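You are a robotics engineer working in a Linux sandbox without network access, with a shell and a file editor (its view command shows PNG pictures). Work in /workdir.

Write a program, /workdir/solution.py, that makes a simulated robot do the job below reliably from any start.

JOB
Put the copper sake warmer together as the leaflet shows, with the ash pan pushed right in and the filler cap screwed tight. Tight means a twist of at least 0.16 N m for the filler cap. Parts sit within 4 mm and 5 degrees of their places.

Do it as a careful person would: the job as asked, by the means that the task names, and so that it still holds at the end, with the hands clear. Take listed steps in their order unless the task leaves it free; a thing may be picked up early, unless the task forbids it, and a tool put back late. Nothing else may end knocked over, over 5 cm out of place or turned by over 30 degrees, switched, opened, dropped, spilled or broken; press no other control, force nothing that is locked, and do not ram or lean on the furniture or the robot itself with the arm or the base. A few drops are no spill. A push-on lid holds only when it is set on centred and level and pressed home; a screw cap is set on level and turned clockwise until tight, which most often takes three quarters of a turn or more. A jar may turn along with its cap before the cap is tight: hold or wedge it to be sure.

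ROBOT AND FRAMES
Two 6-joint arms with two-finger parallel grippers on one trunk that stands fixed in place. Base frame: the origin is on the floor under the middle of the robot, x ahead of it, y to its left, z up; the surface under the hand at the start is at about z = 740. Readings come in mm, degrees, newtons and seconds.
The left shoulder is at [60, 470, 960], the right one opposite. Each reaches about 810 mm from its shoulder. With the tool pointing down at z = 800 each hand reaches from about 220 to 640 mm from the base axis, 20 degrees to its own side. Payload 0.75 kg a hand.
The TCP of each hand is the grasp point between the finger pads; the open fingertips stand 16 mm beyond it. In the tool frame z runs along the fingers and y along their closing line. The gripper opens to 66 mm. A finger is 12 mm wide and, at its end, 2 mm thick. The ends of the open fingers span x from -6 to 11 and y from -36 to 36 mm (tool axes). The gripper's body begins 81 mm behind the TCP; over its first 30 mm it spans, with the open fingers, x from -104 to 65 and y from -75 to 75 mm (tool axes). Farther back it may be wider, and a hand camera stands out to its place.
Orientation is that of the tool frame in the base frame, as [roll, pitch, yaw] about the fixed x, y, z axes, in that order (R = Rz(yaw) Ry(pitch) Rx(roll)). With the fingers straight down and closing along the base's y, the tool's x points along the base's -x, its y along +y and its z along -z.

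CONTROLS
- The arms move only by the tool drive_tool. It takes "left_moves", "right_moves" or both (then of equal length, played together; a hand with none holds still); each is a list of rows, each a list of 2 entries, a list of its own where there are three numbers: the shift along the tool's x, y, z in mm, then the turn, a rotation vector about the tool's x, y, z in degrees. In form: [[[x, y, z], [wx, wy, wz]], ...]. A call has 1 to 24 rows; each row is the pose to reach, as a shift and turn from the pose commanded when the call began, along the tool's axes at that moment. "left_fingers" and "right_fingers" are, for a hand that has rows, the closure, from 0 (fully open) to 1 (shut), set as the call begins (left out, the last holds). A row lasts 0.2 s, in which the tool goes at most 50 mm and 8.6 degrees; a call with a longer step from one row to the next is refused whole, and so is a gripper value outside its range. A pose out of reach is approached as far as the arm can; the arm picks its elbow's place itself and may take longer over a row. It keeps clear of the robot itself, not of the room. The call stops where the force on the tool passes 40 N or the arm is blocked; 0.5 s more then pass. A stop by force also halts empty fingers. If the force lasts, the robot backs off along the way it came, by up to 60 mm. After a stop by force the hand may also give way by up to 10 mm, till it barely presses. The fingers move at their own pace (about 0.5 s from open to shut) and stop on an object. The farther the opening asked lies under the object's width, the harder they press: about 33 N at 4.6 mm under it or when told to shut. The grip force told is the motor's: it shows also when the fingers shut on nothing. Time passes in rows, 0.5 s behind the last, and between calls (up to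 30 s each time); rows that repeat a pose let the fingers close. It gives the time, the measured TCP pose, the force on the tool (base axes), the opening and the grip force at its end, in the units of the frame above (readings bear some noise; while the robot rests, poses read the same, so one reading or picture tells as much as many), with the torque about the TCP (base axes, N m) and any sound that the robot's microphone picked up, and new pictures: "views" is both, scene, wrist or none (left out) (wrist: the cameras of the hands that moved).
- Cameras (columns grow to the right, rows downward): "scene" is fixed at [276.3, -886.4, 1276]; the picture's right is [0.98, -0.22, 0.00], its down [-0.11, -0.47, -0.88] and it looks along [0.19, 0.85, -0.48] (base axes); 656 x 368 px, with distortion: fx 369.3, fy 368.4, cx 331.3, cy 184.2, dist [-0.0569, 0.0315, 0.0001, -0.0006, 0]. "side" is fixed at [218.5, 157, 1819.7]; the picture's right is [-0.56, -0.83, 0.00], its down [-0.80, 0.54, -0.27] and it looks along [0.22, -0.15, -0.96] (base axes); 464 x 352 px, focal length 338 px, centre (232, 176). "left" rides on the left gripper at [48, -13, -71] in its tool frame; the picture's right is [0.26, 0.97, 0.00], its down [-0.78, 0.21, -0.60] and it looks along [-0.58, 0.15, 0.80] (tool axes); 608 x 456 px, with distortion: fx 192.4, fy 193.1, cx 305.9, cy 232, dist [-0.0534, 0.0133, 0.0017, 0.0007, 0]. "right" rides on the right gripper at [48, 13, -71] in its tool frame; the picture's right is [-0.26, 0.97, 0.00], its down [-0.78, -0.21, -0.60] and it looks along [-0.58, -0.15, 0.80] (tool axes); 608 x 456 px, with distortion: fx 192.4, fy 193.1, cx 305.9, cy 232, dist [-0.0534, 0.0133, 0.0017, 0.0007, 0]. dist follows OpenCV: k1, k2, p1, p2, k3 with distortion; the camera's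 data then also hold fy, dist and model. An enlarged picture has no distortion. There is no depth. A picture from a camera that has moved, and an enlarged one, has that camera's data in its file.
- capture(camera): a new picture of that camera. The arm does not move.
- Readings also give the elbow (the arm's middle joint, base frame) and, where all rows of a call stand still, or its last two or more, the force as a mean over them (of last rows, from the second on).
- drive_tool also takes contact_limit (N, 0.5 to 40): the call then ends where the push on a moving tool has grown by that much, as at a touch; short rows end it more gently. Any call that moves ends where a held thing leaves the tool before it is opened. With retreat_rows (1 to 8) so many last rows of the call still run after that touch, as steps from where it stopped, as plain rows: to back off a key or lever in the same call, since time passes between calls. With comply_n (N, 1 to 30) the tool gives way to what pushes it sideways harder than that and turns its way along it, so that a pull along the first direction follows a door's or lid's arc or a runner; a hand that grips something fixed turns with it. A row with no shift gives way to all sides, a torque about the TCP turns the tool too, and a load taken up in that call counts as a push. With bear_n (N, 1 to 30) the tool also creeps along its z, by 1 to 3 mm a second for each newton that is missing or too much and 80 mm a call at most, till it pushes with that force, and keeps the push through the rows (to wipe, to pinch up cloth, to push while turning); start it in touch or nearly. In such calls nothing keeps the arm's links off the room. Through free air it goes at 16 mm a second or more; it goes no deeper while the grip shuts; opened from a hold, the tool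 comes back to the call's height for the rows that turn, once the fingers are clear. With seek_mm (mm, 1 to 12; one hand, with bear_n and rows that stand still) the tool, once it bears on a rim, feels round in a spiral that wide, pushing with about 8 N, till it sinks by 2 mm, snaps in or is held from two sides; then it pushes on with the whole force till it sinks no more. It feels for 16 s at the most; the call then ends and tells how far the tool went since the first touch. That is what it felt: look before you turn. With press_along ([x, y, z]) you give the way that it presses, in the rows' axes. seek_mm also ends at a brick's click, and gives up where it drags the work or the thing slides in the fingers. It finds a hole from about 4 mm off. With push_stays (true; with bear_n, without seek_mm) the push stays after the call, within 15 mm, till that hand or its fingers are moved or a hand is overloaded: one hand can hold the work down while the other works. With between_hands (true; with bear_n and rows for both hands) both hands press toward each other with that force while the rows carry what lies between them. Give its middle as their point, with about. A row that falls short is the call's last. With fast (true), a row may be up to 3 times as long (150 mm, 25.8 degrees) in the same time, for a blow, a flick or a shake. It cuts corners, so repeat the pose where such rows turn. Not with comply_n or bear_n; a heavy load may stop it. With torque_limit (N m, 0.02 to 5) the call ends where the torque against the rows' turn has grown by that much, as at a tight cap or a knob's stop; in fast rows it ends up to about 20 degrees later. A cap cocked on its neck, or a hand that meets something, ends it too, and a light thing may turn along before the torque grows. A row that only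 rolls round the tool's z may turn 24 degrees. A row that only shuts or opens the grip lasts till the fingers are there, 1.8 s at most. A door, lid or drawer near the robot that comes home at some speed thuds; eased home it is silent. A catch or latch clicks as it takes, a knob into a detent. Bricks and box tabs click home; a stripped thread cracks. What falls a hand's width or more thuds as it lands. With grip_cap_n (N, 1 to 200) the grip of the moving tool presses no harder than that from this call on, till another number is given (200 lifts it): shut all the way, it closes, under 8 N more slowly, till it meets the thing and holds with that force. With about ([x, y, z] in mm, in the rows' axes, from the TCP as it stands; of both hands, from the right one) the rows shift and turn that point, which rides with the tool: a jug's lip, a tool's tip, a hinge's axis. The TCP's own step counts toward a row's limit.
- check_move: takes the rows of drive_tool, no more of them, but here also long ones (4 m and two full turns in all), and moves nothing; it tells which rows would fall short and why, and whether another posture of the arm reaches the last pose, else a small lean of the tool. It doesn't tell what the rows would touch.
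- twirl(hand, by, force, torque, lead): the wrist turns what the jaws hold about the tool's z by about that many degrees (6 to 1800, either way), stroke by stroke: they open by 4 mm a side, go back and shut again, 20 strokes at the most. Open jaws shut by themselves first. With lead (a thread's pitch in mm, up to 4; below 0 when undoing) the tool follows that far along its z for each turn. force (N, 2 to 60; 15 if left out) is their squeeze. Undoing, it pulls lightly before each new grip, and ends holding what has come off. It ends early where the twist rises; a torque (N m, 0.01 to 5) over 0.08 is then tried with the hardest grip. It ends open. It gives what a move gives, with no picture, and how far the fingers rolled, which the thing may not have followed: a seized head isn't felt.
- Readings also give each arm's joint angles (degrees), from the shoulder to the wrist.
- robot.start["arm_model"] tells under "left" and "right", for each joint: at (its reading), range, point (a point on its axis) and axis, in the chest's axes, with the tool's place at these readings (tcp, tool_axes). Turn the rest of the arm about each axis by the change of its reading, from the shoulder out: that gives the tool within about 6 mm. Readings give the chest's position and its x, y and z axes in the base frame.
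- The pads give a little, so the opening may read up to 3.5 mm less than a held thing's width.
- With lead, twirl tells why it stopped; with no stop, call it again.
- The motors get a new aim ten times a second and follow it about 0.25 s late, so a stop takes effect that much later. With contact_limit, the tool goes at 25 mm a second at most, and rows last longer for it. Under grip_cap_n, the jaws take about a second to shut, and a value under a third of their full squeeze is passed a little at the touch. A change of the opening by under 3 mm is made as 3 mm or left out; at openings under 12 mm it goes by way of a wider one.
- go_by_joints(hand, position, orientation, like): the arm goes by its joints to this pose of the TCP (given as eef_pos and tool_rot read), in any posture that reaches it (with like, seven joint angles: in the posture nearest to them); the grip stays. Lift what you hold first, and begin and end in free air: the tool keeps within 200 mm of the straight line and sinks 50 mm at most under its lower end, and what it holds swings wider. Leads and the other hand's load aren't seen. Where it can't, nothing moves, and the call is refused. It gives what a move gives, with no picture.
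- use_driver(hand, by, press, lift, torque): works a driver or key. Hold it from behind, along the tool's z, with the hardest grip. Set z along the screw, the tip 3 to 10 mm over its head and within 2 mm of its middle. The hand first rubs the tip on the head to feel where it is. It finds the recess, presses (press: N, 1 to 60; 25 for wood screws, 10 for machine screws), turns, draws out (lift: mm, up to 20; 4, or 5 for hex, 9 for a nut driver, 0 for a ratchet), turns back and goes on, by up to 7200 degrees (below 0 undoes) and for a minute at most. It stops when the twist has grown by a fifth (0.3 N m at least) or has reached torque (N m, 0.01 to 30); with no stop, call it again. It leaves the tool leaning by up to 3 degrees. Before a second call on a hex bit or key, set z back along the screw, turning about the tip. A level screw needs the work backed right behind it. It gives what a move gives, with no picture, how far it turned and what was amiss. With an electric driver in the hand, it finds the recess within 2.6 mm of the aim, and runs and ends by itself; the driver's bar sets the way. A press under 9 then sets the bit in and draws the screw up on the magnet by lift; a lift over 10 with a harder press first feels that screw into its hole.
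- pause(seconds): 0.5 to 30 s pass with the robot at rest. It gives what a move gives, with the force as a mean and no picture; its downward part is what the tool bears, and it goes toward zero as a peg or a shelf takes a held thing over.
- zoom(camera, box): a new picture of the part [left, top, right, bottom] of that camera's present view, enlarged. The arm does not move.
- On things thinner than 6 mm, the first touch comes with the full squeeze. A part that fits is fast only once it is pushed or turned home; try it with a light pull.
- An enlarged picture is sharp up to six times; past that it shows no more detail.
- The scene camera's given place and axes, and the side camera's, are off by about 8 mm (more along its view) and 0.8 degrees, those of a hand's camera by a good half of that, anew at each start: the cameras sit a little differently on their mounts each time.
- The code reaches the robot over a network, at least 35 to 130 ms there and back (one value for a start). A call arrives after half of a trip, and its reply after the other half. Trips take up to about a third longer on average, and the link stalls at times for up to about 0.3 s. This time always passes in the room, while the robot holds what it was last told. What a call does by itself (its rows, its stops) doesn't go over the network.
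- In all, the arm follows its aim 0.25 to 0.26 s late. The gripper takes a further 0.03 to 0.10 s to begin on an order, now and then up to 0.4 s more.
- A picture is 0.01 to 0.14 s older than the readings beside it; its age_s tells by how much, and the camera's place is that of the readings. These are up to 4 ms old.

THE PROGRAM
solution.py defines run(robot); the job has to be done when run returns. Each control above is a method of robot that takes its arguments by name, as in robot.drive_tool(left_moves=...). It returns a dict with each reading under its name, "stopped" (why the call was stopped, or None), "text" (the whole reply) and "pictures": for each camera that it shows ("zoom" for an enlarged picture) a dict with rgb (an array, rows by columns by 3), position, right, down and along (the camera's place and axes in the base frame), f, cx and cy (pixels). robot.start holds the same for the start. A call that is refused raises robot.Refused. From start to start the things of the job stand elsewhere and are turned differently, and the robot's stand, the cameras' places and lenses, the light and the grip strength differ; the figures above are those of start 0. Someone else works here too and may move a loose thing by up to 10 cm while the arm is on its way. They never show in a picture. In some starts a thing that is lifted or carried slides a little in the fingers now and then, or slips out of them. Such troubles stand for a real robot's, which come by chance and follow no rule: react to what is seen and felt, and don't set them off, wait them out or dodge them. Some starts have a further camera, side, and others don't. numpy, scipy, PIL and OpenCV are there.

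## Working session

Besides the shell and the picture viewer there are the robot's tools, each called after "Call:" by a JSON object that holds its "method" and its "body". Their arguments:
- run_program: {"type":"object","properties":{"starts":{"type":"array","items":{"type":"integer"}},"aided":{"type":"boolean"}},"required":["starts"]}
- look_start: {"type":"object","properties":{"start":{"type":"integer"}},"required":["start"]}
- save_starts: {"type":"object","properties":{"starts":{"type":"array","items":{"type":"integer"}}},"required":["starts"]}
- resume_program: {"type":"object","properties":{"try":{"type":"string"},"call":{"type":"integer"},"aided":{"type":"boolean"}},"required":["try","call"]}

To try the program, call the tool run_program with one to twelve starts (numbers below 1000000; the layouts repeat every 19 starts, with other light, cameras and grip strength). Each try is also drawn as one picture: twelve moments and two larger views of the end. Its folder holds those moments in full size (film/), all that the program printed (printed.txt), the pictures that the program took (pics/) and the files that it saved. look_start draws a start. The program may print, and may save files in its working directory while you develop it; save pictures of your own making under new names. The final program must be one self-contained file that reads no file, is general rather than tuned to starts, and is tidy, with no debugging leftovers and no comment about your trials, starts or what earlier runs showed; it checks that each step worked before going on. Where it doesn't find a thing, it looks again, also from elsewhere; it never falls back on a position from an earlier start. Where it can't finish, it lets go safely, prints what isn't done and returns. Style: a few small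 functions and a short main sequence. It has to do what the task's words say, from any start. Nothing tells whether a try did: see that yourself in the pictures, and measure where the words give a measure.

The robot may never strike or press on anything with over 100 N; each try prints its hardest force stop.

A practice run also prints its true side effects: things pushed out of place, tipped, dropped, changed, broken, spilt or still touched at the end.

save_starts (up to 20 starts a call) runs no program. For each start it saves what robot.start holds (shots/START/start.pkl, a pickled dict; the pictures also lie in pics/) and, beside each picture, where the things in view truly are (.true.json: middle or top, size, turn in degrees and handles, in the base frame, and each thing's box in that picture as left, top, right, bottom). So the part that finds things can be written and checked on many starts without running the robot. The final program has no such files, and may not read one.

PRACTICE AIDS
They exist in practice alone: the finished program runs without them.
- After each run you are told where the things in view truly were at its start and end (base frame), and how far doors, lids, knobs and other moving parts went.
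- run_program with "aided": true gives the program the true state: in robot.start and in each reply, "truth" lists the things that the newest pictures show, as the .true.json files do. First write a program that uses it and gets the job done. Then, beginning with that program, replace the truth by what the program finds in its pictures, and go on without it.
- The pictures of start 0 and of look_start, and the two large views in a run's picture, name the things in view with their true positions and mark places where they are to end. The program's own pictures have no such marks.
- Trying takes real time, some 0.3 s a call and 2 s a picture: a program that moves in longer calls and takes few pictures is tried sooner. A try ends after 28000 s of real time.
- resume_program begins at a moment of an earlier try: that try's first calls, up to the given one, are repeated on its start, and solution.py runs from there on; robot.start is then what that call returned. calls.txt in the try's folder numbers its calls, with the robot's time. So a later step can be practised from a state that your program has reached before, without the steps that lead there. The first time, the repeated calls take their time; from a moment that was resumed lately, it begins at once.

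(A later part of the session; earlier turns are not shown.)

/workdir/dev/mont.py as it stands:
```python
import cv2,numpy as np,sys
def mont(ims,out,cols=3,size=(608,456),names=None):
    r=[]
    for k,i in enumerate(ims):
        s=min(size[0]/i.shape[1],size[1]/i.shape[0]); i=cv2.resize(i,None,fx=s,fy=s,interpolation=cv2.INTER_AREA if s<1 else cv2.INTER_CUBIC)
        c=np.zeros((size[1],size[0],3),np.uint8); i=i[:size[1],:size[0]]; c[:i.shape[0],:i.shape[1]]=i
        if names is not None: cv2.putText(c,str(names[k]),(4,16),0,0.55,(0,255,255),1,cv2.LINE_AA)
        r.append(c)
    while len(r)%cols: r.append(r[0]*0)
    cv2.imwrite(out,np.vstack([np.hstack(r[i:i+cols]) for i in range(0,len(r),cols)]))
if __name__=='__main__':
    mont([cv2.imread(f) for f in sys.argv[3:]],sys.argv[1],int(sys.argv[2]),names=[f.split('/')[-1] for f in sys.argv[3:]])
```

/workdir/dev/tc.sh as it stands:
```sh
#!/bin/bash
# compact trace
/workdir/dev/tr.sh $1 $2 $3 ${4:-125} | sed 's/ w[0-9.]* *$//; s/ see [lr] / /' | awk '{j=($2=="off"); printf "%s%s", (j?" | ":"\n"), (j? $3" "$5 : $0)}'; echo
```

```bash
cd /workdir; cat dev/tr.sh; for s in 10 11 12; do echo == $s; grep -n "DONE\|SETBACK\|slide_in" runs/039_start$s/trace.txt | cut -d: -f2- | tr '\n' ';'; echo; done; dev/tc.sh 039_start10 175 226 | cut -c1-120
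```

```text
#!/bin/bash
# tr.sh RUN FROM TO : trace lines of calls FROM..TO
sed 's/  */ /g; s/\[ /[/g; s/\. /  /g; s/\.\]/]/g; s/  */ /g; s/ \]/]/g; s/-0 /0 /g' /workdir/runs/$1*/trace.txt | awk -v a=$2 -v b=$3 '/^#/{n=substr($1,2)+0} n>=a&&n<=b' | cut -c1-${4:-140}
== 10
#26 DONE finding the parts;#152 DONE the body;#152 slide_in;#225 SETBACK the ash pan is not where it was;#241 slide_in;#245 SETBACK the ash pan is not where it was;#255 slide_in;#259 SETBACK the ash pan is not where it was;#269 slide_in;
== 11
#26 DONE finding the parts;#186 DONE the body;#186 slide_in;#270 SETBACK the ash pan is not where it was;#286 slide_in;#300 SETBACK the fingers missed the ash pan;#303 slide_in;#318 SETBACK the fingers missed the ash pan;#321 slide_in;
== 12
#26 DONE finding the parts;#54 SETBACK the beaker lid is not where it was;#141 DONE the body;#141 slide_in;#259 SETBACK the ash pan is not where it was;#275 slide_in;#279 SETBACK the ash pan is not where it was;#289 slide_in;#293 SETBACK the ash pan is not where it was;#303 slide_in;

#175 body 0.80 n85 [-0.8 0.6 0.5 0.3 0.1 -0]
#176 mv l [10 0 -58] miss [2 0.6 1 -0.2 0.1 0] F [-4 7 4]
#176 line_up ash pan body
#177 body 0.87 n44 [0 0 -0.1 0 0 -0]
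#177 ash pan 0.89 n344 [-0.5 -0.5 -1.1 -0.9 0.2 0.1]
#178 body hidden
#178 ash pan 0.82 n123 [0 -0.3 -0.1 -0.2 -0.1 0] | 2.3 13.8
#179 mv l [8 -2 0] miss [-0.4 -1 -0.2 0 -0.1 -0.2] F [-3 6 4]
#180 body 0.87 n36 [0 0 0 0 0 0]
#180 ash pan 0.87 n341 [-0.2 0.3 -0.1 0 0.1 0]
#181 body hidden
#181 ash pan 0.81 n130 [0 -0.2 0 0 -0.1 0] | 1.8 4.9
#182 mv l [3 1 1] miss [0.4 -2.1 1.9 -0.5 -0.4 0.4] F [0 3 -5]
#183 body 0.82 n17 [0 0.1 0 0 0 0]
#183 ash pan 0.85 n364 [0.2 0.1 -0.2 0 0 -0.1]
#184 body hidden
#184 ash pan 0.83 n116 [0.1 0 0.2 0.2 0 -0.1] | 3.6 1.0
#185 mv l [-1 3 -1] miss [0.3 0.8 -0.1 0.1 0.1 -0.4] F [4 -8 -7]
#186 body 0.84 n25 [0 -0.1 0 0 0 0]
#186 ash pan 0.85 n349 [-0.1 -0.2 -0.1 -0.1 0 -0]
#187 body hidden
#187 ash pan 0.81 n129 [0 0 0 0 0 -0] | 1.4 2.3
#188 mv l [6 -2 -0] miss [-1.7 1.1 -0.7 -0.5 0.6 1.9] F [-15 11 5]
#189 body 0.80 n34 [-0.2 0.4 0.1 0 0 0]
#189 ash pan 0.79 n324 [-0.2 0.2 0.8 1 0 1] | 6.4 -1.5
#190 mv l [-6 1 2] miss [-0.5 0.7 -1.3 0.1 0.4 0.4] F [5 -8 -9]
#190 line_up ash pan body
#191 body 0.87 n39 [0 -0.1 0 0 0 -0]
#191 ash pan 0.85 n340 [-0.6 0.1 -0.1 0.1 0 -0.3]
#192 body hidden
#192 ash pan 0.81 n130 [-0.4 0 0.6 -0.1 0 0.1] | 3.5 5.2
#193 mv l [2 -2 2] miss [0.6 -0.7 1.6 0 -0.3 -0.1] F [0 2 -8]
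#194 body 0.70 n16 [0 0 0 0 0 -0]
#194 ash pan 0.81 n362 [0.2 0 -0.3 0 0 -0.1]
#195 body hidden
#195 ash pan 0.81 n114 [0 0 0.2 0.1 0 -0] | 2.0 1.2
#196 mv l [-1 1 -1] miss [0.6 -0.3 1.2 0 -0.3 -0.2] F [4 -9 -8]
#197 body 0.77 n17 [0.1 0 0 0 0 0]
#197 ash pan 0.82 n359 [-0.1 -0.1 0 -0.1 0 0]
#198 body hidden
#198 ash pan 0.80 n129 [0 0 0 0 0 0] | 1.1 1.7
#199 mv l [6 0 -2] miss [-2.4 3.3 -2.4 0.2 0.4 0.6] F [-15 11 5]
#200 body 0.72 n36 [-0.7 1.1 0.3 0 0 0]
#200 ash pan 0.76 n330 [2 -0.1 2.6 2.2 -0.6 -0.1] | 2.8 0.6
#201 mv l [-4 0 3] miss [0.5 1.2 -0.5 -0.1 0.2 0.5] F [1 1 -8]
#201 line_up ash pan body
#202 body 0.80 n37 [0.4 -0.7 -0.1 0 0 0]
#202 ash pan 0.85 n330 [-1 0.8 -0.3 0.7 0.1 -0.8]
#203 body hidden
#203 ash pan 0.81 n130 [0.5 0.3 1.6 -0.1 0 0.1] | 2.3 3.1
#204 mv l [0 -3 2] miss [1.1 -0.2 1.6 -0.2 -0.5 -0] F [-3 8 1]
#205 body 0.79 n17 [0 -0.1 0 0 0 0]
#205 ash pan 0.85 n320 [-0.2 0.1 0 0 0 0]
#206 body hidden
#206 ash pan 0.79 n116 [0.1 0 0.1 0.1 0 -0.1] | 2.0 0.9
#207 mv l [-1 0 -1] miss [0.6 -0.6 0.6 0.1 -0.1 0.1] F [-2 6 3]
#208 body 0.75 n18 [0.1 -0.1 0 0 0 0]
#208 ash pan 0.85 n345 [-0.1 0 -0.2 -0.1 0 0]
#209 body hidden
#209 ash pan 0.84 n115 [0 -0.1 -0.1 -0.1 0 0] | 0.7 1.3
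#210 mv l [5 0 -1] miss [0.6 -0.5 0.9 -0.1 0.6 0.3] F [-13 11 6]
#211 body hidden
#211 ash pan 0.79 n316 [0 0.1 0.3 0.5 0.4 -0] | 0.9 -4.6
#212 body 0.69 n291 [0.2 -0.6 -0.1 0 0 -0.2]
#212 ash pan 0.73 n318 [-0.2 0.1 -0.1 0 0.2 -0.1] | 0.8 94.9
#213 mv l [9 -1 -1] miss [-8.1 -1 -3 0.3 0.9 0.6] F [-17 12 6]
#214 body 0.68 n314 [0.1 0.2 0 0 0 -0.1]
#214 ash pan 0.73 n317 [-0.5 0.1 1.7 2.5 0.2 0.8] | 0.5 94.5
#215 mv l [9 0 1] miss [-3.1 0 -2.1 -0.1 0.6 0.8] F [-16 9 4]
#216 body 0.63 n287 [0.5 2.2 0.1 0 0 -0.4]
#216 ash pan 0.69 n286 [0.4 -0.5 -0.2 0.1 0 -0.4] | 1.0 92.3
#217 mv l [9 0 2] miss [0.5 2.2 -1.3 0.1 0.7 0.6] F [-15 9 5]
#218 body 0.34/0.69 n274 [0.7 5.7 0 0 0 -2]
#218 ash pan 0.70 n268 [0.3 -0.7 -0.4 -0.6 -0.3 -0.4] | 1.7 92.8
#219 mv l [9 2 2] miss [4.6 3.6 -1.8 0 0.6 0.4] F [-6 -6 -9]
#220 body 0.27/0.73 n249 [-0.4 7.5 0 0 0 -2.6]
#220 ash pan 0.74 n302 [0.2 -0.7 0.2 -0.1 0 -0.4] | 1.3 92.2
#221 mv l [9 2 2] miss [5.4 4.2 -0.3 -0.1 0.5 0.5] F [-13 2 -4]
#221 leave left ash pan body
#222 mv l [0 0 0] miss [0 -0.5 0 0 0.3 -0.1] F [-1 1 -7]
#223 grip 34 -> 34.2
#224 mv l [-14 4 42] miss [1.3 -0.1 1 -0.2 0.1 0.5] F [6 -9 -6]
#225 body 0.80 n23 [0.6 0.2 0.1 0 0 -0]
#225 ash pan 0.18 n132 NO
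#225 LEFT ash pan [0 0 0 0 0 -0]
#225 SETBACK the ash pan is not where it was
#225 recover
#226 mv l [0 0 0] miss [-0.8 0.4 0.6 0 0 0] F [4 -6 -6]
```

```bash
cd /workdir; dev/tc.sh 039_start11 205 300 | grep -v "body\|ash pan 0.[0-9]* n1[0-4]. .*[^|]*$" | cut -c1-110 | tail -42; echo; dev/tc.sh 039_start12 215 259 | grep  "mv\||" | cut -c1-110 | tail -34; cd runs; python ../dev/mont.py /tmp/m.jpg 3 039_start10/ov/208.jpg 039_start10/ov/211.jpg 039_start10/ov/212.jpg 039_start10/ov/214.jpg 039_start10/ov/220.jpg 039_start10/ov/209.jpg
```

```text
#270 mv l [-39 -123 -116] miss [1.4 2 -1.4 0.5 -0.4 -0.2] F [-3 7 4]
#270 mv l [-35 -125 -116] miss [1.4 2 -1.4 0.5 -0.4 -0.2] F [-3 7 4]
#270 mv l [-35 -126 -117] miss [1.4 2 -1.4 0.5 -0.4 -0.2] F [-3 7 4]
#270 mv l [-31 -128 -118] miss [1.4 2 -1.4 0.5 -0.4 -0.2] F [-3 7 4]
#270 mv l [-31 -128 -120] miss [1.4 2 -1.4 0.5 -0.4 -0.2] F [-3 7 4]
#270 mv l [-29 -130 -119] miss [1.4 2 -1.4 0.5 -0.4 -0.2] F [-3 7 4]
#270 mv l [-26 -131 -120] miss [1.4 2 -1.4 0.5 -0.4 -0.2] F [-3 7 4]
#270 mv l [-25 -131 -122] miss [1.4 2 -1.4 0.5 -0.4 -0.2] F [-3 7 4]
#270 mv l [-22 -133 -122] miss [1.4 2 -1.4 0.5 -0.4 -0.2] F [-3 7 4]
#270 mv l [-19 -134 -123] miss [1.4 2 -1.4 0.5 -0.4 -0.2] F [-3 7 4]
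#270 SETBACK the ash pan is not where it was
#270 recover
#271 mv l [0 0 0] miss [0.1 -0.2 0 0 0 -0] F [-2 4 3]
#272 grip 50 -> 50.2
#273 mv l [-18 4 40] miss [-0.1 0.5 0.6 0.2 -0.1 0.1] F [4 -8 -7]
#274 mv r [0 0 0] miss [0 0 -0.1 0 0 -0] F [-1 0 0]
#275 grip 66 -> 65.8
#276 mv r [-9 -14 41] miss [0.4 0.1 0.9 0.1 -0.1 -0.1] F [7 12 -4]
#277 mv r [0 0 85] miss [-1.9 -0.5 1.4 0.2 0 0.5] F [0 1 -6]
#278 mv r [-19 -234 34] miss [-0.9 0.6 0.4 0.6 -0.2 -0] F [7 7 1]
#279 mv r [-18 -234 34] miss [-0.7 0.5 -0.9 0.6 0.1 -0.1] F [-6 1 -6]
#279 mv r [-37 -468 69] miss [-0.7 0.5 -0.9 0.6 0.1 -0.1] F [-6 1 -6]
#286 ash pan 0.66 n439 [-0.8 0 0 0 0.1 0]
#286 draw_near
#286 slide_in
#286 take left ash pan tilt30 hd90
#287 grip 34 -> 34.4
#288 mv l [-80 42 -19] miss [-0.5 1.9 1.9 0 0 0.1] F [2 -10 -0]
#289 mv l [0 -2 -147] miss [0.7 -0.2 -0.4 0.4 -0.1 -0] F [0 -2 4]
#290 ash pan 0.83 n342 [1 1.6 0.9 0.1 0 0]
#291 mv l [2 -2 -39] miss [-1.2 -0.3 9.7 0 0 0.3] F [0 -1 4]
#292 ash pan 0.88 n220 [-0.2 -0.1 0.3 0 0 0]
#293 mv l [1 1 -10] miss [-1.2 -0.5 9.2 0 0 0.3] F [0 0 5]
#294 ash pan 0.87 n227 [0 0 0.1 0 0 0]
#295 mv l [1 1 -10] miss [-0.6 0 8.7 0 0 0.2] F [-1 -1 5]
#296 ash pan 0.88 n226 [0 0.1 0.1 0 0 -0]
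#297 mv l [18 -3 -40] miss [-15.4 0.7 35.4 -0.4 -0.3 0.2] F [-4 7 5]
#298 mv l [15 -1 -35] miss [-15.4 0.5 35.5 -0.4 -0.3 0.2] F [-3 5 4]
#299 mv l [15 0 -36] miss [-15.3 0.3 35.5 -0.4 -0.3 0.2] F [-2 6 5]
#300 grip 0 -> 0.0
#300 SETBACK the fingers missed the ash pan
#300 recover

#215 mv l [-4 2 4] miss [-0.7 -1.2 -0.3 0.1 -0.2 -0] F [0 1 -9]
#217 ash pan 0.85 n125 [0.2 0.2 1.3 0.1 0 0] | 2.1 4.1
#218 mv l [2 0 -1] miss [0 -2.3 0.5 -0.1 -0.3 -0.1] F [-4 8 2]
#220 ash pan 0.84 n125 [0 0 0.1 0 0 0] | 1.5 1.8
#221 mv l [0 1 -0] miss [0.6 2.3 -0.6 -0.2 0.2 -0] F [5 -9 -8]
#223 ash pan 0.86 n125 [0 -0.1 0 0.1 0 -0] | 3.1 1.6
#224 mv l [-2 -3 1] miss [0.9 1.1 0.4 0 0.1 -0.1] F [-4 8 1]
#226 ash pan 0.86 n125 [0 0 0 0 0 0] | 1.3 1.6
#227 mv l [5 -4 -1] miss [-2 2.1 -2 0.3 0.4 0.1] F [-17 15 3]
#228 ash pan 0.84 n292 [0.3 0.2 1.6 2.9 0 -0.2] | 2.5 -0.0
#229 mv l [-4 2 3] miss [0.3 -1.8 -0.1 -0.2 -0.2 0.4] F [0 0 -10]
#231 ash pan 0.83 n128 [0.1 0.4 1.6 0.1 0 0] | 1.7 3.3
#232 mv l [1 -1 1] miss [0.4 -0.6 1.7 0 0.3 -0.2] F [-4 7 1]
#234 ash pan 0.84 n110 [0 -0.2 0 0.1 0 -0] | 1.7 0.8
#235 mv l [-2 0 -2] miss [0.2 0.9 0.8 0.1 0 0.2] F [1 -2 3]
#237 ash pan 0.85 n128 [0 0 0.1 0.1 0 0] | 1.8 2.2
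#238 mv l [-1 -1 -0] miss [0.1 1.2 0.1 0.2 0 0.2] F [1 -1 3]
#240 ash pan 0.84 n127 [0 0 0 0 0 0] | 2.2 2.4
#241 mv l [-1 -2 -0] miss [1.2 -1.4 -0.2 -0.4 -0.2 -0.1] F [-4 6 3]
#243 ash pan 0.85 n110 [0 0 0 0.1 0 0] | 1.0 0.4
#244 mv l [5 0 -2] miss [1.8 -0.8 0 -0.7 -0.4 0] F [-14 11 4]
#245 ash pan 0.86 n303 [0.5 -0.1 0.3 0 0.1 -0.3] | 2.2 -6.0
#246 ash pan 0.80 n303 [0 0 -0.1 0 0.1 0] | 1.8 93.7
#247 mv l [9 -2 -0] miss [-7.7 -1.8 -0.3 -0.4 0.5 1.6] F [-21 18 10]
#248 ash pan 0.73 n275 [-0.4 0 0.1 0.3 0.1 0.3] | 0.9 92.1
#249 mv l [9 1 0] miss [-3.2 -2.2 -0.8 -0.5 0.3 1.2] F [-20 16 7]
#250 ash pan 0.75 n270 [-0.6 0.1 -0.5 0.3 0.2 0.2] | 1.1 89.1
#251 mv l [9 1 1] miss [2 -0.7 -0.9 -0.6 0 0.4] F [-19 13 5]
#252 ash pan 0.74 n282 [0.1 0.1 -0.2 -0.2 0 -0.2] | 0.8 86.6
#253 mv l [10 1 1] miss [6.1 -1.1 0.5 -1.3 -0.6 0.4] F [-20 16 3]
#254 ash pan 0.75 n272 [0.1 -0.8 -0.7 -1.4 -0.1 -0.3] | 0.8 84.8
#255 mv l [10 2 0] miss [10.4 -3.2 2.6 -2.3 -1.1 0.6] F [-22 15 5]
#256 mv l [0 0 0] miss [-0.2 -0.1 0.2 0.1 0.1 0] F [-6 8 2]
#258 mv l [-7 3 44] miss [-0.9 0.4 -0.7 -0.3 -0.2 0.2] F [5 -7 -7]
```

View /tmp/m.jpg

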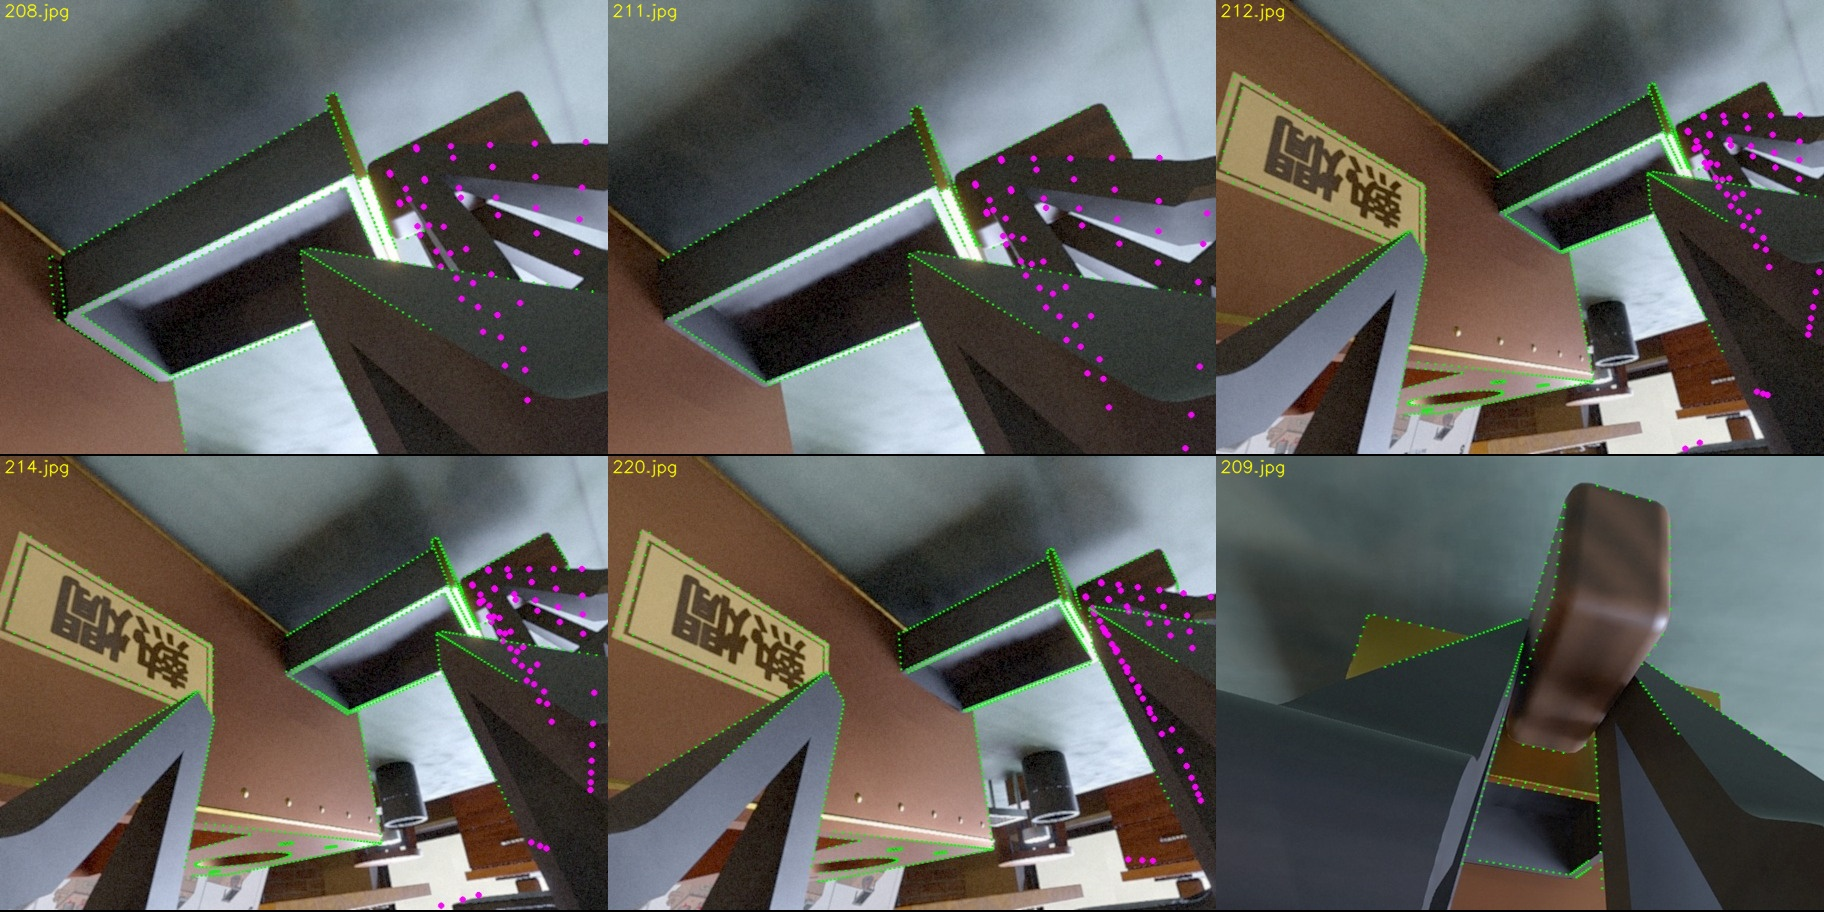

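```bash
cd /workdir; ls; wc -l src/*; cat src/i_job.py
```

```text
dev
pics
runs
shots
solution.py
src
start0
truth19.pkl
  106 src/a_geometry.py
  173 src/b_shapes.py
  168 src/c_vision.py
   85 src/d_belief.py
  197 src/e_arm.py
  173 src/f_cell.py
  149 src/g_hands.py
   63 src/h_body.py
  215 src/i_job.py
 1329 total
# ---------------------------------------------------------------- the leaflet's steps

TIGHT = 0.16


def nose(part, way):
    """The part's foremost corners along the way; of a round part, their middle."""
    ahead = part.shape.corners @ way
    corners = part.shape.corners[ahead > ahead.max() - 1.5]
    return corners if part.period else corners.mean(0, keepdims=True)


def shortfall(part, host, goal, way):
    """How far the nose of a part lies beside its goal in the host, and how far short of it."""
    miss = apply(goal, nose(part, way)) - apply(inv(host.world) @ part.world, nose(part, way))
    return norm(miss - np.outer(miss @ way, way), axis=1).max(), (miss @ way).mean()


def watch(scene, part, host, goal, eyes, doubt):
    for eye in eyes:
        scene.look(eye, part, apply(host.world @ goal, part.shape.corners), doubt, host=host)


def line_up(scene, part, host, mouth, way, eyes, within):
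    """Steps a held part up to the pose mouth of its host, looking before each step."""
    for step in range(10):
        watch(scene, part, host, mouth, eyes, 0.15)
        beside, short = shortfall(part, host, mouth, way)
        if beside < within + 0.06 * step and short < 5:
            return
        bring(part, host.world @ pose(-max(2.5, short * 0.4) * way) @ mouth, speed=30)


def push(part, goal, force, speed=20):
    part.carrier.move(goal @ inv(part.T), speed, force)


def enter(scene, part, host, mouth, way, eyes, within, lead=(0, 0, 0), force=2.5):
    """Gets the nose of a held part into its opening from beside it by lead, and tries again if it meets the rim."""
    for attempt in range(8):
        aside = lead + np.cross(way, RANDOM.normal(0, 0.25 * min(attempt, 3), 3))
        line_up(scene, part, host, pose(aside) @ mouth, way, eyes, within)
        push(part, host.world @ pose(4 * way) @ mouth, host.world[:3, :3] @ (force * way), 8)
        watch(scene, part, host, mouth, eyes[:1], 0.7)
        if shortfall(part, host, mouth, way)[1] < -3.5:
            return
        bring(part, host.world @ pose(aside - 5 * way) @ mouth, speed=30)
        part.loosen(0.7)
    raise Setback(f"the {part.name} does not go in")


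def leave(scene, arm, part, host, place):
    """Lets go of a part and sees that it sits at its place."""
    part.put(host.world @ place, (1, 1, 4, 1, 1, 0.01), host)
    part.shape = part.seated
    let_go(arm, part.hold.opening)
    scene.look(arm, part, np.vstack([around(point, 25) for point in part.corners]), 0.3, host=host)
    miss = gap(place, part.T)
    if norm(miss[:3]) > 3.5 or norm(miss[3:]) > 4:
        raise Setback(f"the {part.name} does not sit in its place")


def seat(scene, arm, part, host, place, depth, aside=(0, 0, 0), tilts=TILTS):
    """Lowers a part by depth into its place in the host. A part that hides its host is first held aside."""
    place = fetch(scene, arm, part, host, place, host.world[:3, :3] @ (aside + (depth + 25) * UP), tilts)
    scene.look(arm, part, np.vstack([part.corners, host.corners]), host=host)
    enter(scene, part, host, raised(place, depth), -UP, [arm], 0.9)
    push(part, host.world @ raised(place, -2), -UP, 30)
    leave(scene, arm, part, host, place)


def shove(scene, pan, body, place, way, eye):
    """Pushes the pan home in steps, harder while it does not advance. The hand keeps its lean."""
    held, force, expected = inv(pan.T), 3, np.inf
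    while force < 12:
        scene.look(eye, pan, np.vstack([pan.corners, apply(body.world, [(80, -70, 50), (-125, -70, TOP)])]), 0.5, host=body)
        left = shortfall(pan, body, place, way)[1]
        if left < 1:
            return
        force = force + 2 if left > expected else max(4, force - 1)
        step = min(left + 4, 9 if left > 70 else 16)
        expected = left - 0.4 * min(step, left)
        pan.carrier.move(body.world @ pose((step - left) * way) @ place @ held, 20, body.world[:3, :3] @ (force * way))


def slide_in(scene):
    """Pushes the ash pan into its slot, under the eye of the other hand."""
    pan, body, arm, eye = scene.pan, scene.body, scene.left, scene.right
    place, way, tilts = pose((FIRE_HOLE, -47.4, 13)), np.array([0.0, 1, 0]), (30, 35, 40)
    begun = pan.carrier is body
    if begun:
        seize(scene, arm, pan, [body.world @ place], 0 * UP, tilts)
    else:
        fetch(scene, arm, pan, body, place, body.world[:3, :3] @ (-125 * way + 60 * UP), tilts)
    eye.grip(66)
    eye.travel(tool_pose(apply(body.world, (35, -130, 120)), heading(body.world[:, 0]) + 160, 30), SAFE)
    scene.look(eye, body, apply(body.world, around((FIRE_HOLE, -70, 40), 70)))
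    try:
        if not begun:
            bring(pan, body.world @ pose(-115 * way + UP) @ place)
            enter(scene, pan, body, pose(-100 * way) @ place, way, [eye, arm], 1.3, UP, 5)
        shove(scene, pan, body, place, way, eye)
    except Setback:
        bring(pan, body.world @ pose(-125 * way) @ place, speed=30)
        raise
    leave(scene, arm, pan, body, place)


def stand_thermometer(scene):
    """Finds the red arc on the dial, which is to face the beakers, and stands the thermometer in the cover."""
    part, arm = scene.thermometer, scene.left
    if not arm.load:
        scene.clear_for(arm)
        arm.travel(tool_pose(part.world[:3, 3] + (-40, 0, 190), 0, 25), SAFE)
    view = scene.look(arm, part, part.corners, 2)
    ring = Shape(0.3).ring(11.3, 84).edges[:, :3]
    tone = sample(view.tone, view.pixels(apply(inv(arm.camera.world) @ part.world, ring))[None])[0]
    red = tone[:, 0] - tone[:, 1]
    part.T = part.T @ pose(turn=UP * (heading(ring[red > (red.max() + np.median(red)) / 2].mean(0)) - 78))
    seat(scene, arm, part, scene.cover, pose((*PROBE_HOLE, -60)), 70, tilts=STEEP_TILTS)


def tighten(arm):
    """Turns on in small steps, till the twist is well over what counts as tight or the fingers slip."""
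    twists = [0]
    while max(twists) < 2 * TIGHT and len(twists) <= 12:
        twists.append(arm.spin(4)[arm.name + "_wrist_torque"][2])
    return max(twists) > 1.5 * TIGHT


def screw_on(scene):
    """Sets the cap on the neck and turns it stroke by stroke till it is tight."""
    cap, body, arm, place = scene.cap, scene.body, scene.right, pose((NECK, 0, 127.5))
    if cap.carrier is body:
        seize(scene, arm, cap, [cap.world], 0 * UP, [0])
    else:
        place = fetch(scene, arm, cap, body, place, 36 * UP, [0])
        enter(scene, cap, body, raised(place, 10.7), -UP, [arm], 0.7)
        push(cap, body.world @ raised(place, 2), -2 * UP)
    cap.put(cap.world, (0.5, 0.5, 1, 0.5, 0.5, 0.01), body)
    for _ in range(9):
        tight = arm.spin(115 - arm.wrist, torque_limit=0.12)["stopped"] and tighten(arm)
        arm.grip(cap.hold.opening)
        if tight:
            arm.spin(-arm.wrist, 23)
            return leave(scene, arm, cap, body, place)
        arm.spin(-145 - arm.wrist, 23)
        scene.look(arm, cap, around(cap.world[:3, 3], 35), 0.5, host=body)
        bring(arm.fingers, tool_pose(apply(cap.world, 22 * UP), heading(arm.world[:, 1]) - 90, 0), 1.2, tries=3)
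        arm.grip(0)
    raise Setback("the filler cap does not come tight")


def recover(scene, setback):
    """Draws back the empty hands, finds again what has gone missing, and keeps the body within reach."""
    if isinstance(setback, Missing):
        setback.part.stand(setback.part.world, 20)
        setback.part.found = False
    for arm in scene.arms:
        if not arm.load and arm.world[2, 3] < SAFE - 20:
            let_go(arm, min(66, max(arm.opening + 16, 50)))
        if abs(arm.wrist) > 120:
            arm.spin(-arm.wrist, 23)
    for part in scene.parts:
        if not part.found:
            scene.search(part)
    if scene.cover.carrier is not scene.body:
        draw_near(scene, 45)


def steps(scene):
    left, right, body, cover = scene.left, scene.right, scene.body, scene.cover
    yield "finding the parts", scene.survey
    yield "the body", partial(draw_near, scene, 12)
    yield "the ash pan", partial(slide_in, scene)
    yield "the fire pot", partial(seat, scene, left, scene.pot, body, pose((FIRE_HOLE, 0, 66)), 60)
    yield "the briquette", partial(seat, scene, left, scene.briquette, scene.pot, pose(46 * UP), 30)
    yield "the grill", partial(seat, scene, left, scene.grill, body, pose((FIRE_HOLE, 0, 110)), 16)
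    yield "the bath cover", partial(seat, scene, right, cover, body, pose((BATH, 0, 119)), 7, (20, 40, 10))
    for beaker, well in zip(scene.beakers, WELLS):
        yield "a beaker", partial(seat, scene, right, beaker, cover, pose((*well, -75.5)), 85.5)
    for lid, beaker in zip(scene.lids, scene.beakers):
        yield "a beaker lid", partial(seat, scene, right, lid, beaker, pose(109 * UP), 7)
    yield "the thermometer", partial(stand_thermometer, scene)
    yield "the filler cap", partial(screw_on, scene)


def persist(scene, step, tries=5):
    """Tries a step till it has worked. Gives the last setback if it never does."""
    setback = None
    for _ in range(tries):
        try:
            if setback:
                recover(scene, setback)
            step()
            return None
        except (Setback, scene.robot.Refused) as trouble:
            setback = trouble
    return setback


def withdraw(scene):
    free_hands(scene)
    scene.clear_for(None)


def run(robot):
    scene = Scene(robot)
    job = list(steps(scene))
    for done, (_, step) in enumerate(job):
        setback = persist(scene, step)
        if setback:
            print(f"Stopped, as {setback}. Not done:", ", ".join(name for name, _ in job[done:]))
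            break
    persist(scene, partial(withdraw, scene), 2)
```

```bash
cd /workdir; cat src/e_arm.py
```

```text
# ---------------------------------------------------------------- arms

def tool_pose(point, yaw, tilt):
    """The fingers at point, leaning by tilt toward the heading yaw, the camera behind them."""
    return pose(point, UP * yaw) @ pose(turn=(0, 180 - tilt, 0))


def camera_pose(picture):
    T = pose(picture["position"])
    T[:3, :3] = Rotation.from_matrix(np.c_[picture["right"], picture["down"], picture["along"]]).as_matrix()
    return T


class Arm:
    """An arm whose readings are off by errors of its joints, their sag, its stand, and a passing rest."""
    STEADY = (1.5, 1.5, 1.5, 3, 2.5, 3) + (0.1, 0.1, 0.3, 0.3) + (5, 5, 5, 1, 1, 0.01)
    PASSING = (0.7, 0.7, 0.7, 0.15, 0.15, 0.15)
    MOUNT = (3, 3, 6, 0.6, 0.6, 0.6)
    FRICTION = np.array([0.12, 0.3, 0.45, 0.12, 0.15, 0.12])
    GIVE = np.degrees(np.degrees(0.001 / np.array([43, 265, 227, 78, 37, 10])))
    GAIN, TRUST, FLEX = 20, 1.5, 2

    def __init__(self, robot, belief, name):
        self.robot, self.belief, self.name = robot, belief, name
        model, picture = robot.start["arm_model"][name], robot.start["pictures"][name]
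        joints = np.array(model["point"] + [model["tcp"]])[[1, 3, 5, 7]]
        self.shoulder = joints[0] + robot.start["chest position"]
        self.upper, self.fore, self.hand = norm(np.diff(joints, axis=0), axis=1)
        self.errors, self.reading, self.pressing = np.zeros(22), None, False
        belief.join(self, self.STEADY + self.PASSING)
        self.note(robot.start)
        self.command, self.mount = self.reading, inv(self.reading) @ camera_pose(picture)
        self.lens = picture["f"], np.array([picture["cx"], picture["cy"]])
        self.picture_size, self.drawn = np.array(picture["rgb"].shape[1::-1]), self.opening
        self.camera = Thing(belief, None, self, self.mount, self.MOUNT)
        self.fingers = Thing(belief, finger_shape(self.opening), self, pose(), (1, 1, 1.5, 0.3, 0.3, 0.3))

    def note(self, reply):
        reading = pose(reply[self.name + "_eef_pos"])
        reading[:3, :3] = Rotation.from_euler("xyz", reply[self.name + "_tool_rot"], degrees=True).as_matrix()
        self.latest = reading, -np.sign(self.shoulder[1]) * reply[self.name + "_joint angles"][4]
        self.recall(*self.latest)
        self.opening, self.wrist = reply[self.name + "_width"], reply[self.name + "_joint angles"][6]

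    def recall(self, reading, roll):
        """Takes a tool pose and a forearm roll as the present ones; the passing errors fade with the way gone."""
        way = 0 if self.reading is None else norm(twist(self.reading, reading) * [1, 1, 1, 3, 3, 3])
        keep = np.exp(-way / 120)
        self.belief.forget(slice(self.span.stop - 6, self.span.stop), self.PASSING, keep)
        self.errors[-6:] *= keep
        self.reading, self.roll = reading, roll

    def limbs(self, T):
        """The elbow, which is up, the wrist, and the axis across the arm."""
        wrist = T[:3, 3] - self.hand * T[:3, 2]
        reach, out = norm(wrist - self.shoulder), unit(wrist - self.shoulder)
        across = unit(np.cross(UP, out))
        ahead = (self.upper ** 2 - self.fore ** 2 + reach ** 2) / 2 / reach
        rise = np.sqrt(max(self.upper ** 2 - ahead ** 2, 400))
        return self.shoulder + ahead * out + rise * np.cross(out, across), wrist, across

    def bend(self, T):
        """The sine of the wrist's least bend on the way down to T."""
        elbow, wrist, across = self.limbs(T)
        axis = np.cross(unit(wrist - elbow), T[:3, 2])
        return norm(axis - min(0, axis @ across) * across)

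    def jacobian(self, T):
        """The tool's twist for one degree of each joint."""
        elbow, wrist, across = self.limbs(T)
        forearm = unit(wrist - elbow)
        hinge, now = np.cross(forearm, T[:3, 2]), pose(turn=forearm * self.roll)[:3, :3] @ across
        axes = np.array([UP, across, across, forearm, unit(hinge * np.sign(hinge @ now) + 0.05 * now), T[:3, 2]])
        points = np.array([self.shoulder, self.shoulder, elbow, wrist, wrist, wrist])
        return np.vstack([np.radians(np.cross(axes, T[:3, 3] - points)).T, axes.T])

    def error_model(self, reading):
        J = self.jacobian(reading)
        return np.c_[J, (J * J[2])[:, 1:5], adjoint(pose(self.shoulder - reading[:3, 3])), np.eye(6)]

    @property
    def world(self):
        return twisted(self.reading, self.error_model(self.reading) @ self.errors)

    @property
    def load(self):
        return next((part for part in self.belief.members if isinstance(part, Part) and part.carrier is self), None)

    def influence(self):
        G = np.zeros((6, len(self.belief.P)))
        G[:, self.span] = adjoint(pose(self.world[:3, 3])) @ self.error_model(self.reading)
        return G

    def correct(self, d):
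        self.errors += d

    def as_read(self, T):
        """What the arm will read when it truly stands at T."""
        guess = twisted(T, -self.error_model(T) @ self.errors)
        return twisted(T, -self.error_model(guess) @ self.errors)

    def slack(self, T):
        """How much farther the arm could stretch from the pose T."""
        wrist = T[:3, 3] - self.hand * T[:3, 2] - self.shoulder
        return min(self.upper + self.fore - 6 - norm(wrist), norm(wrist[:2]) - 170)

    def within_reach(self, T):
        """The pose, drawn toward the shoulder as far as need be."""
        inward = pose(2 * unit((self.shoulder - T[:3, 3]) * [1, 1, 0]))
        while self.slack(T) < 0 and norm((T[:3, 3] - self.shoulder)[:2]) > 400:
            T = inward @ T
        return T

    def call(self, control, **arguments):
        reply = getattr(self.robot, control)(**arguments)
        for arm in self.belief.members:
            if isinstance(arm, Arm):
                arm.note(reply)
        if abs(self.opening - self.drawn) > 0.3:
            self.fingers.shape, self.drawn = finger_shape(self.opening), self.opening
        return reply

    def send(self, poses, **options):
        rows = []
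        for before, T in zip([self.command] + poses, poses):
            way = twist(before, T)
            steps = int(max(norm(way[:3]) / 48, norm(way[3:]) / 8.3)) + 1
            rows += [gap(self.command, twisted(before, way * (k + 1) / steps)) for k in range(steps)]
        self.command = poses[-1]
        return self.call("drive_tool", **{self.name + "_moves": np.reshape(rows, (-1, 2, 3)).tolist()}, **options)

    def move(self, goal, speed=130, force=None, **options):
        """Goes straight to a true pose. Each joint's aim leads it by its friction, and by the force to exert."""
        start, way = self.reading, twist(self.reading, self.as_read(goal))
        length = max(norm(way[:3]), 5.5 * norm(way[3:]))
        if length > 3.5 * speed:
            self.move(twisted(self.world, twist(self.world, goal) / 2), speed, force, **options)
            return self.move(goal, speed, force, **options)
        share = np.linspace(0, 1, int(length / speed * 5 + 3))
        path = [twisted(start, way * s) for s in share - 0.5 * np.sin(2 * np.pi * share) / (2 * np.pi)]
        lead, aims, turned = solve(self.jacobian(start), twist(start, self.command)), [], 0
        for before, T in zip(path, path[1:]):
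            J = self.jacobian(T)
            step, friction = solve(J, twist(before, T)), self.FRICTION + [0, 0.056 * abs(J[2, 1]), 0, 0, 0, 0]
            lead, turned = np.clip(lead + self.GAIN * step, -friction, friction), turned + step
            aims.append(twisted(T, J @ (lead if force is None else lead + self.GIVE * (force @ J[:3]))))
        reply = self.send(aims + aims[-1:], **options)
        if self.pressing or force is not None:
            shift = slice(self.span.stop - 6, self.span.stop - 3)
            self.belief.P[shift, shift] += self.FLEX ** 2 * np.eye(3)
        self.pressing = force is not None
        if reply["stopped"]:
            self.command = self.reading
        elif force is None:
            J = self.jacobian(self.reading)
            seen = np.clip(solve(J, twist(self.reading, self.command)), -friction, friction)
            trust = np.minimum(1, abs(turned) / self.TRUST)
            self.command = twisted(self.reading, J @ (seen + trust * (lead - seen)))
        if self.load and self.opening < self.load.hold.width - 4.5:
            raise Missing(self.load)
        return reply

    def spin(self, angle, step=12, **options):
        """Turns the last joint alone, clockwise as seen from behind the fingers."""
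        turns = [*np.linspace(0, angle, int(abs(angle) / step) + 2)[1:].tolist(), float(angle)]
        reply = self.call("drive_tool", **{self.name + "_moves": [[[0, 0, 0], [0, 0, turn]] for turn in turns]}, **options)
        self.command = self.reading if reply["stopped"] else self.command @ pose(turn=UP * angle)
        return reply

    def travel(self, goal, height):
        """Goes to a pose by way of the given height."""
        for T in (self.world, goal):
            if T[2, 3] < height - 15:
                self.move(self.within_reach(raised(T, height - T[2, 3])))
        self.move(self.within_reach(goal))

    def grip(self, opening):
        self.send([self.command] * 4, **{self.name + "_fingers": float(np.clip(1 - opening / 66, 0, 1))})

    def view(self, points=None):
        """A picture enlarged onto some points of the base frame, or of all that lies before the fingers."""
        f, centre = self.lens
        middle, width = centre - [0, 0.42 * f], 2.1 * f
        if points is not None:
            seen = apply(inv(self.camera.world), points)
            pixels = np.clip(seen[:, :2] / np.maximum(seen[:, 2:], 20) * f + centre, 0, 2 * centre)
            middle = (pixels.min(0) + pixels.max(0)) / 2
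            width = np.clip((np.ptp(pixels, axis=0) * [1, 4 / 3]).max() + 30, 100, 1.9 * centre[0])
        half = width * np.array([0.5, 0.375])
        middle = np.clip(middle, half, np.maximum(half, self.picture_size - half))
        box = [int(edge) for edge in np.r_[middle - half, middle + half]]
        picture = self.robot.zoom(camera=self.name, box=box)["pictures"]["zoom"]
        self.latest = camera_pose(picture) @ inv(self.mount), self.roll
        self.recall(*self.latest)
        return View(picture, self)
```

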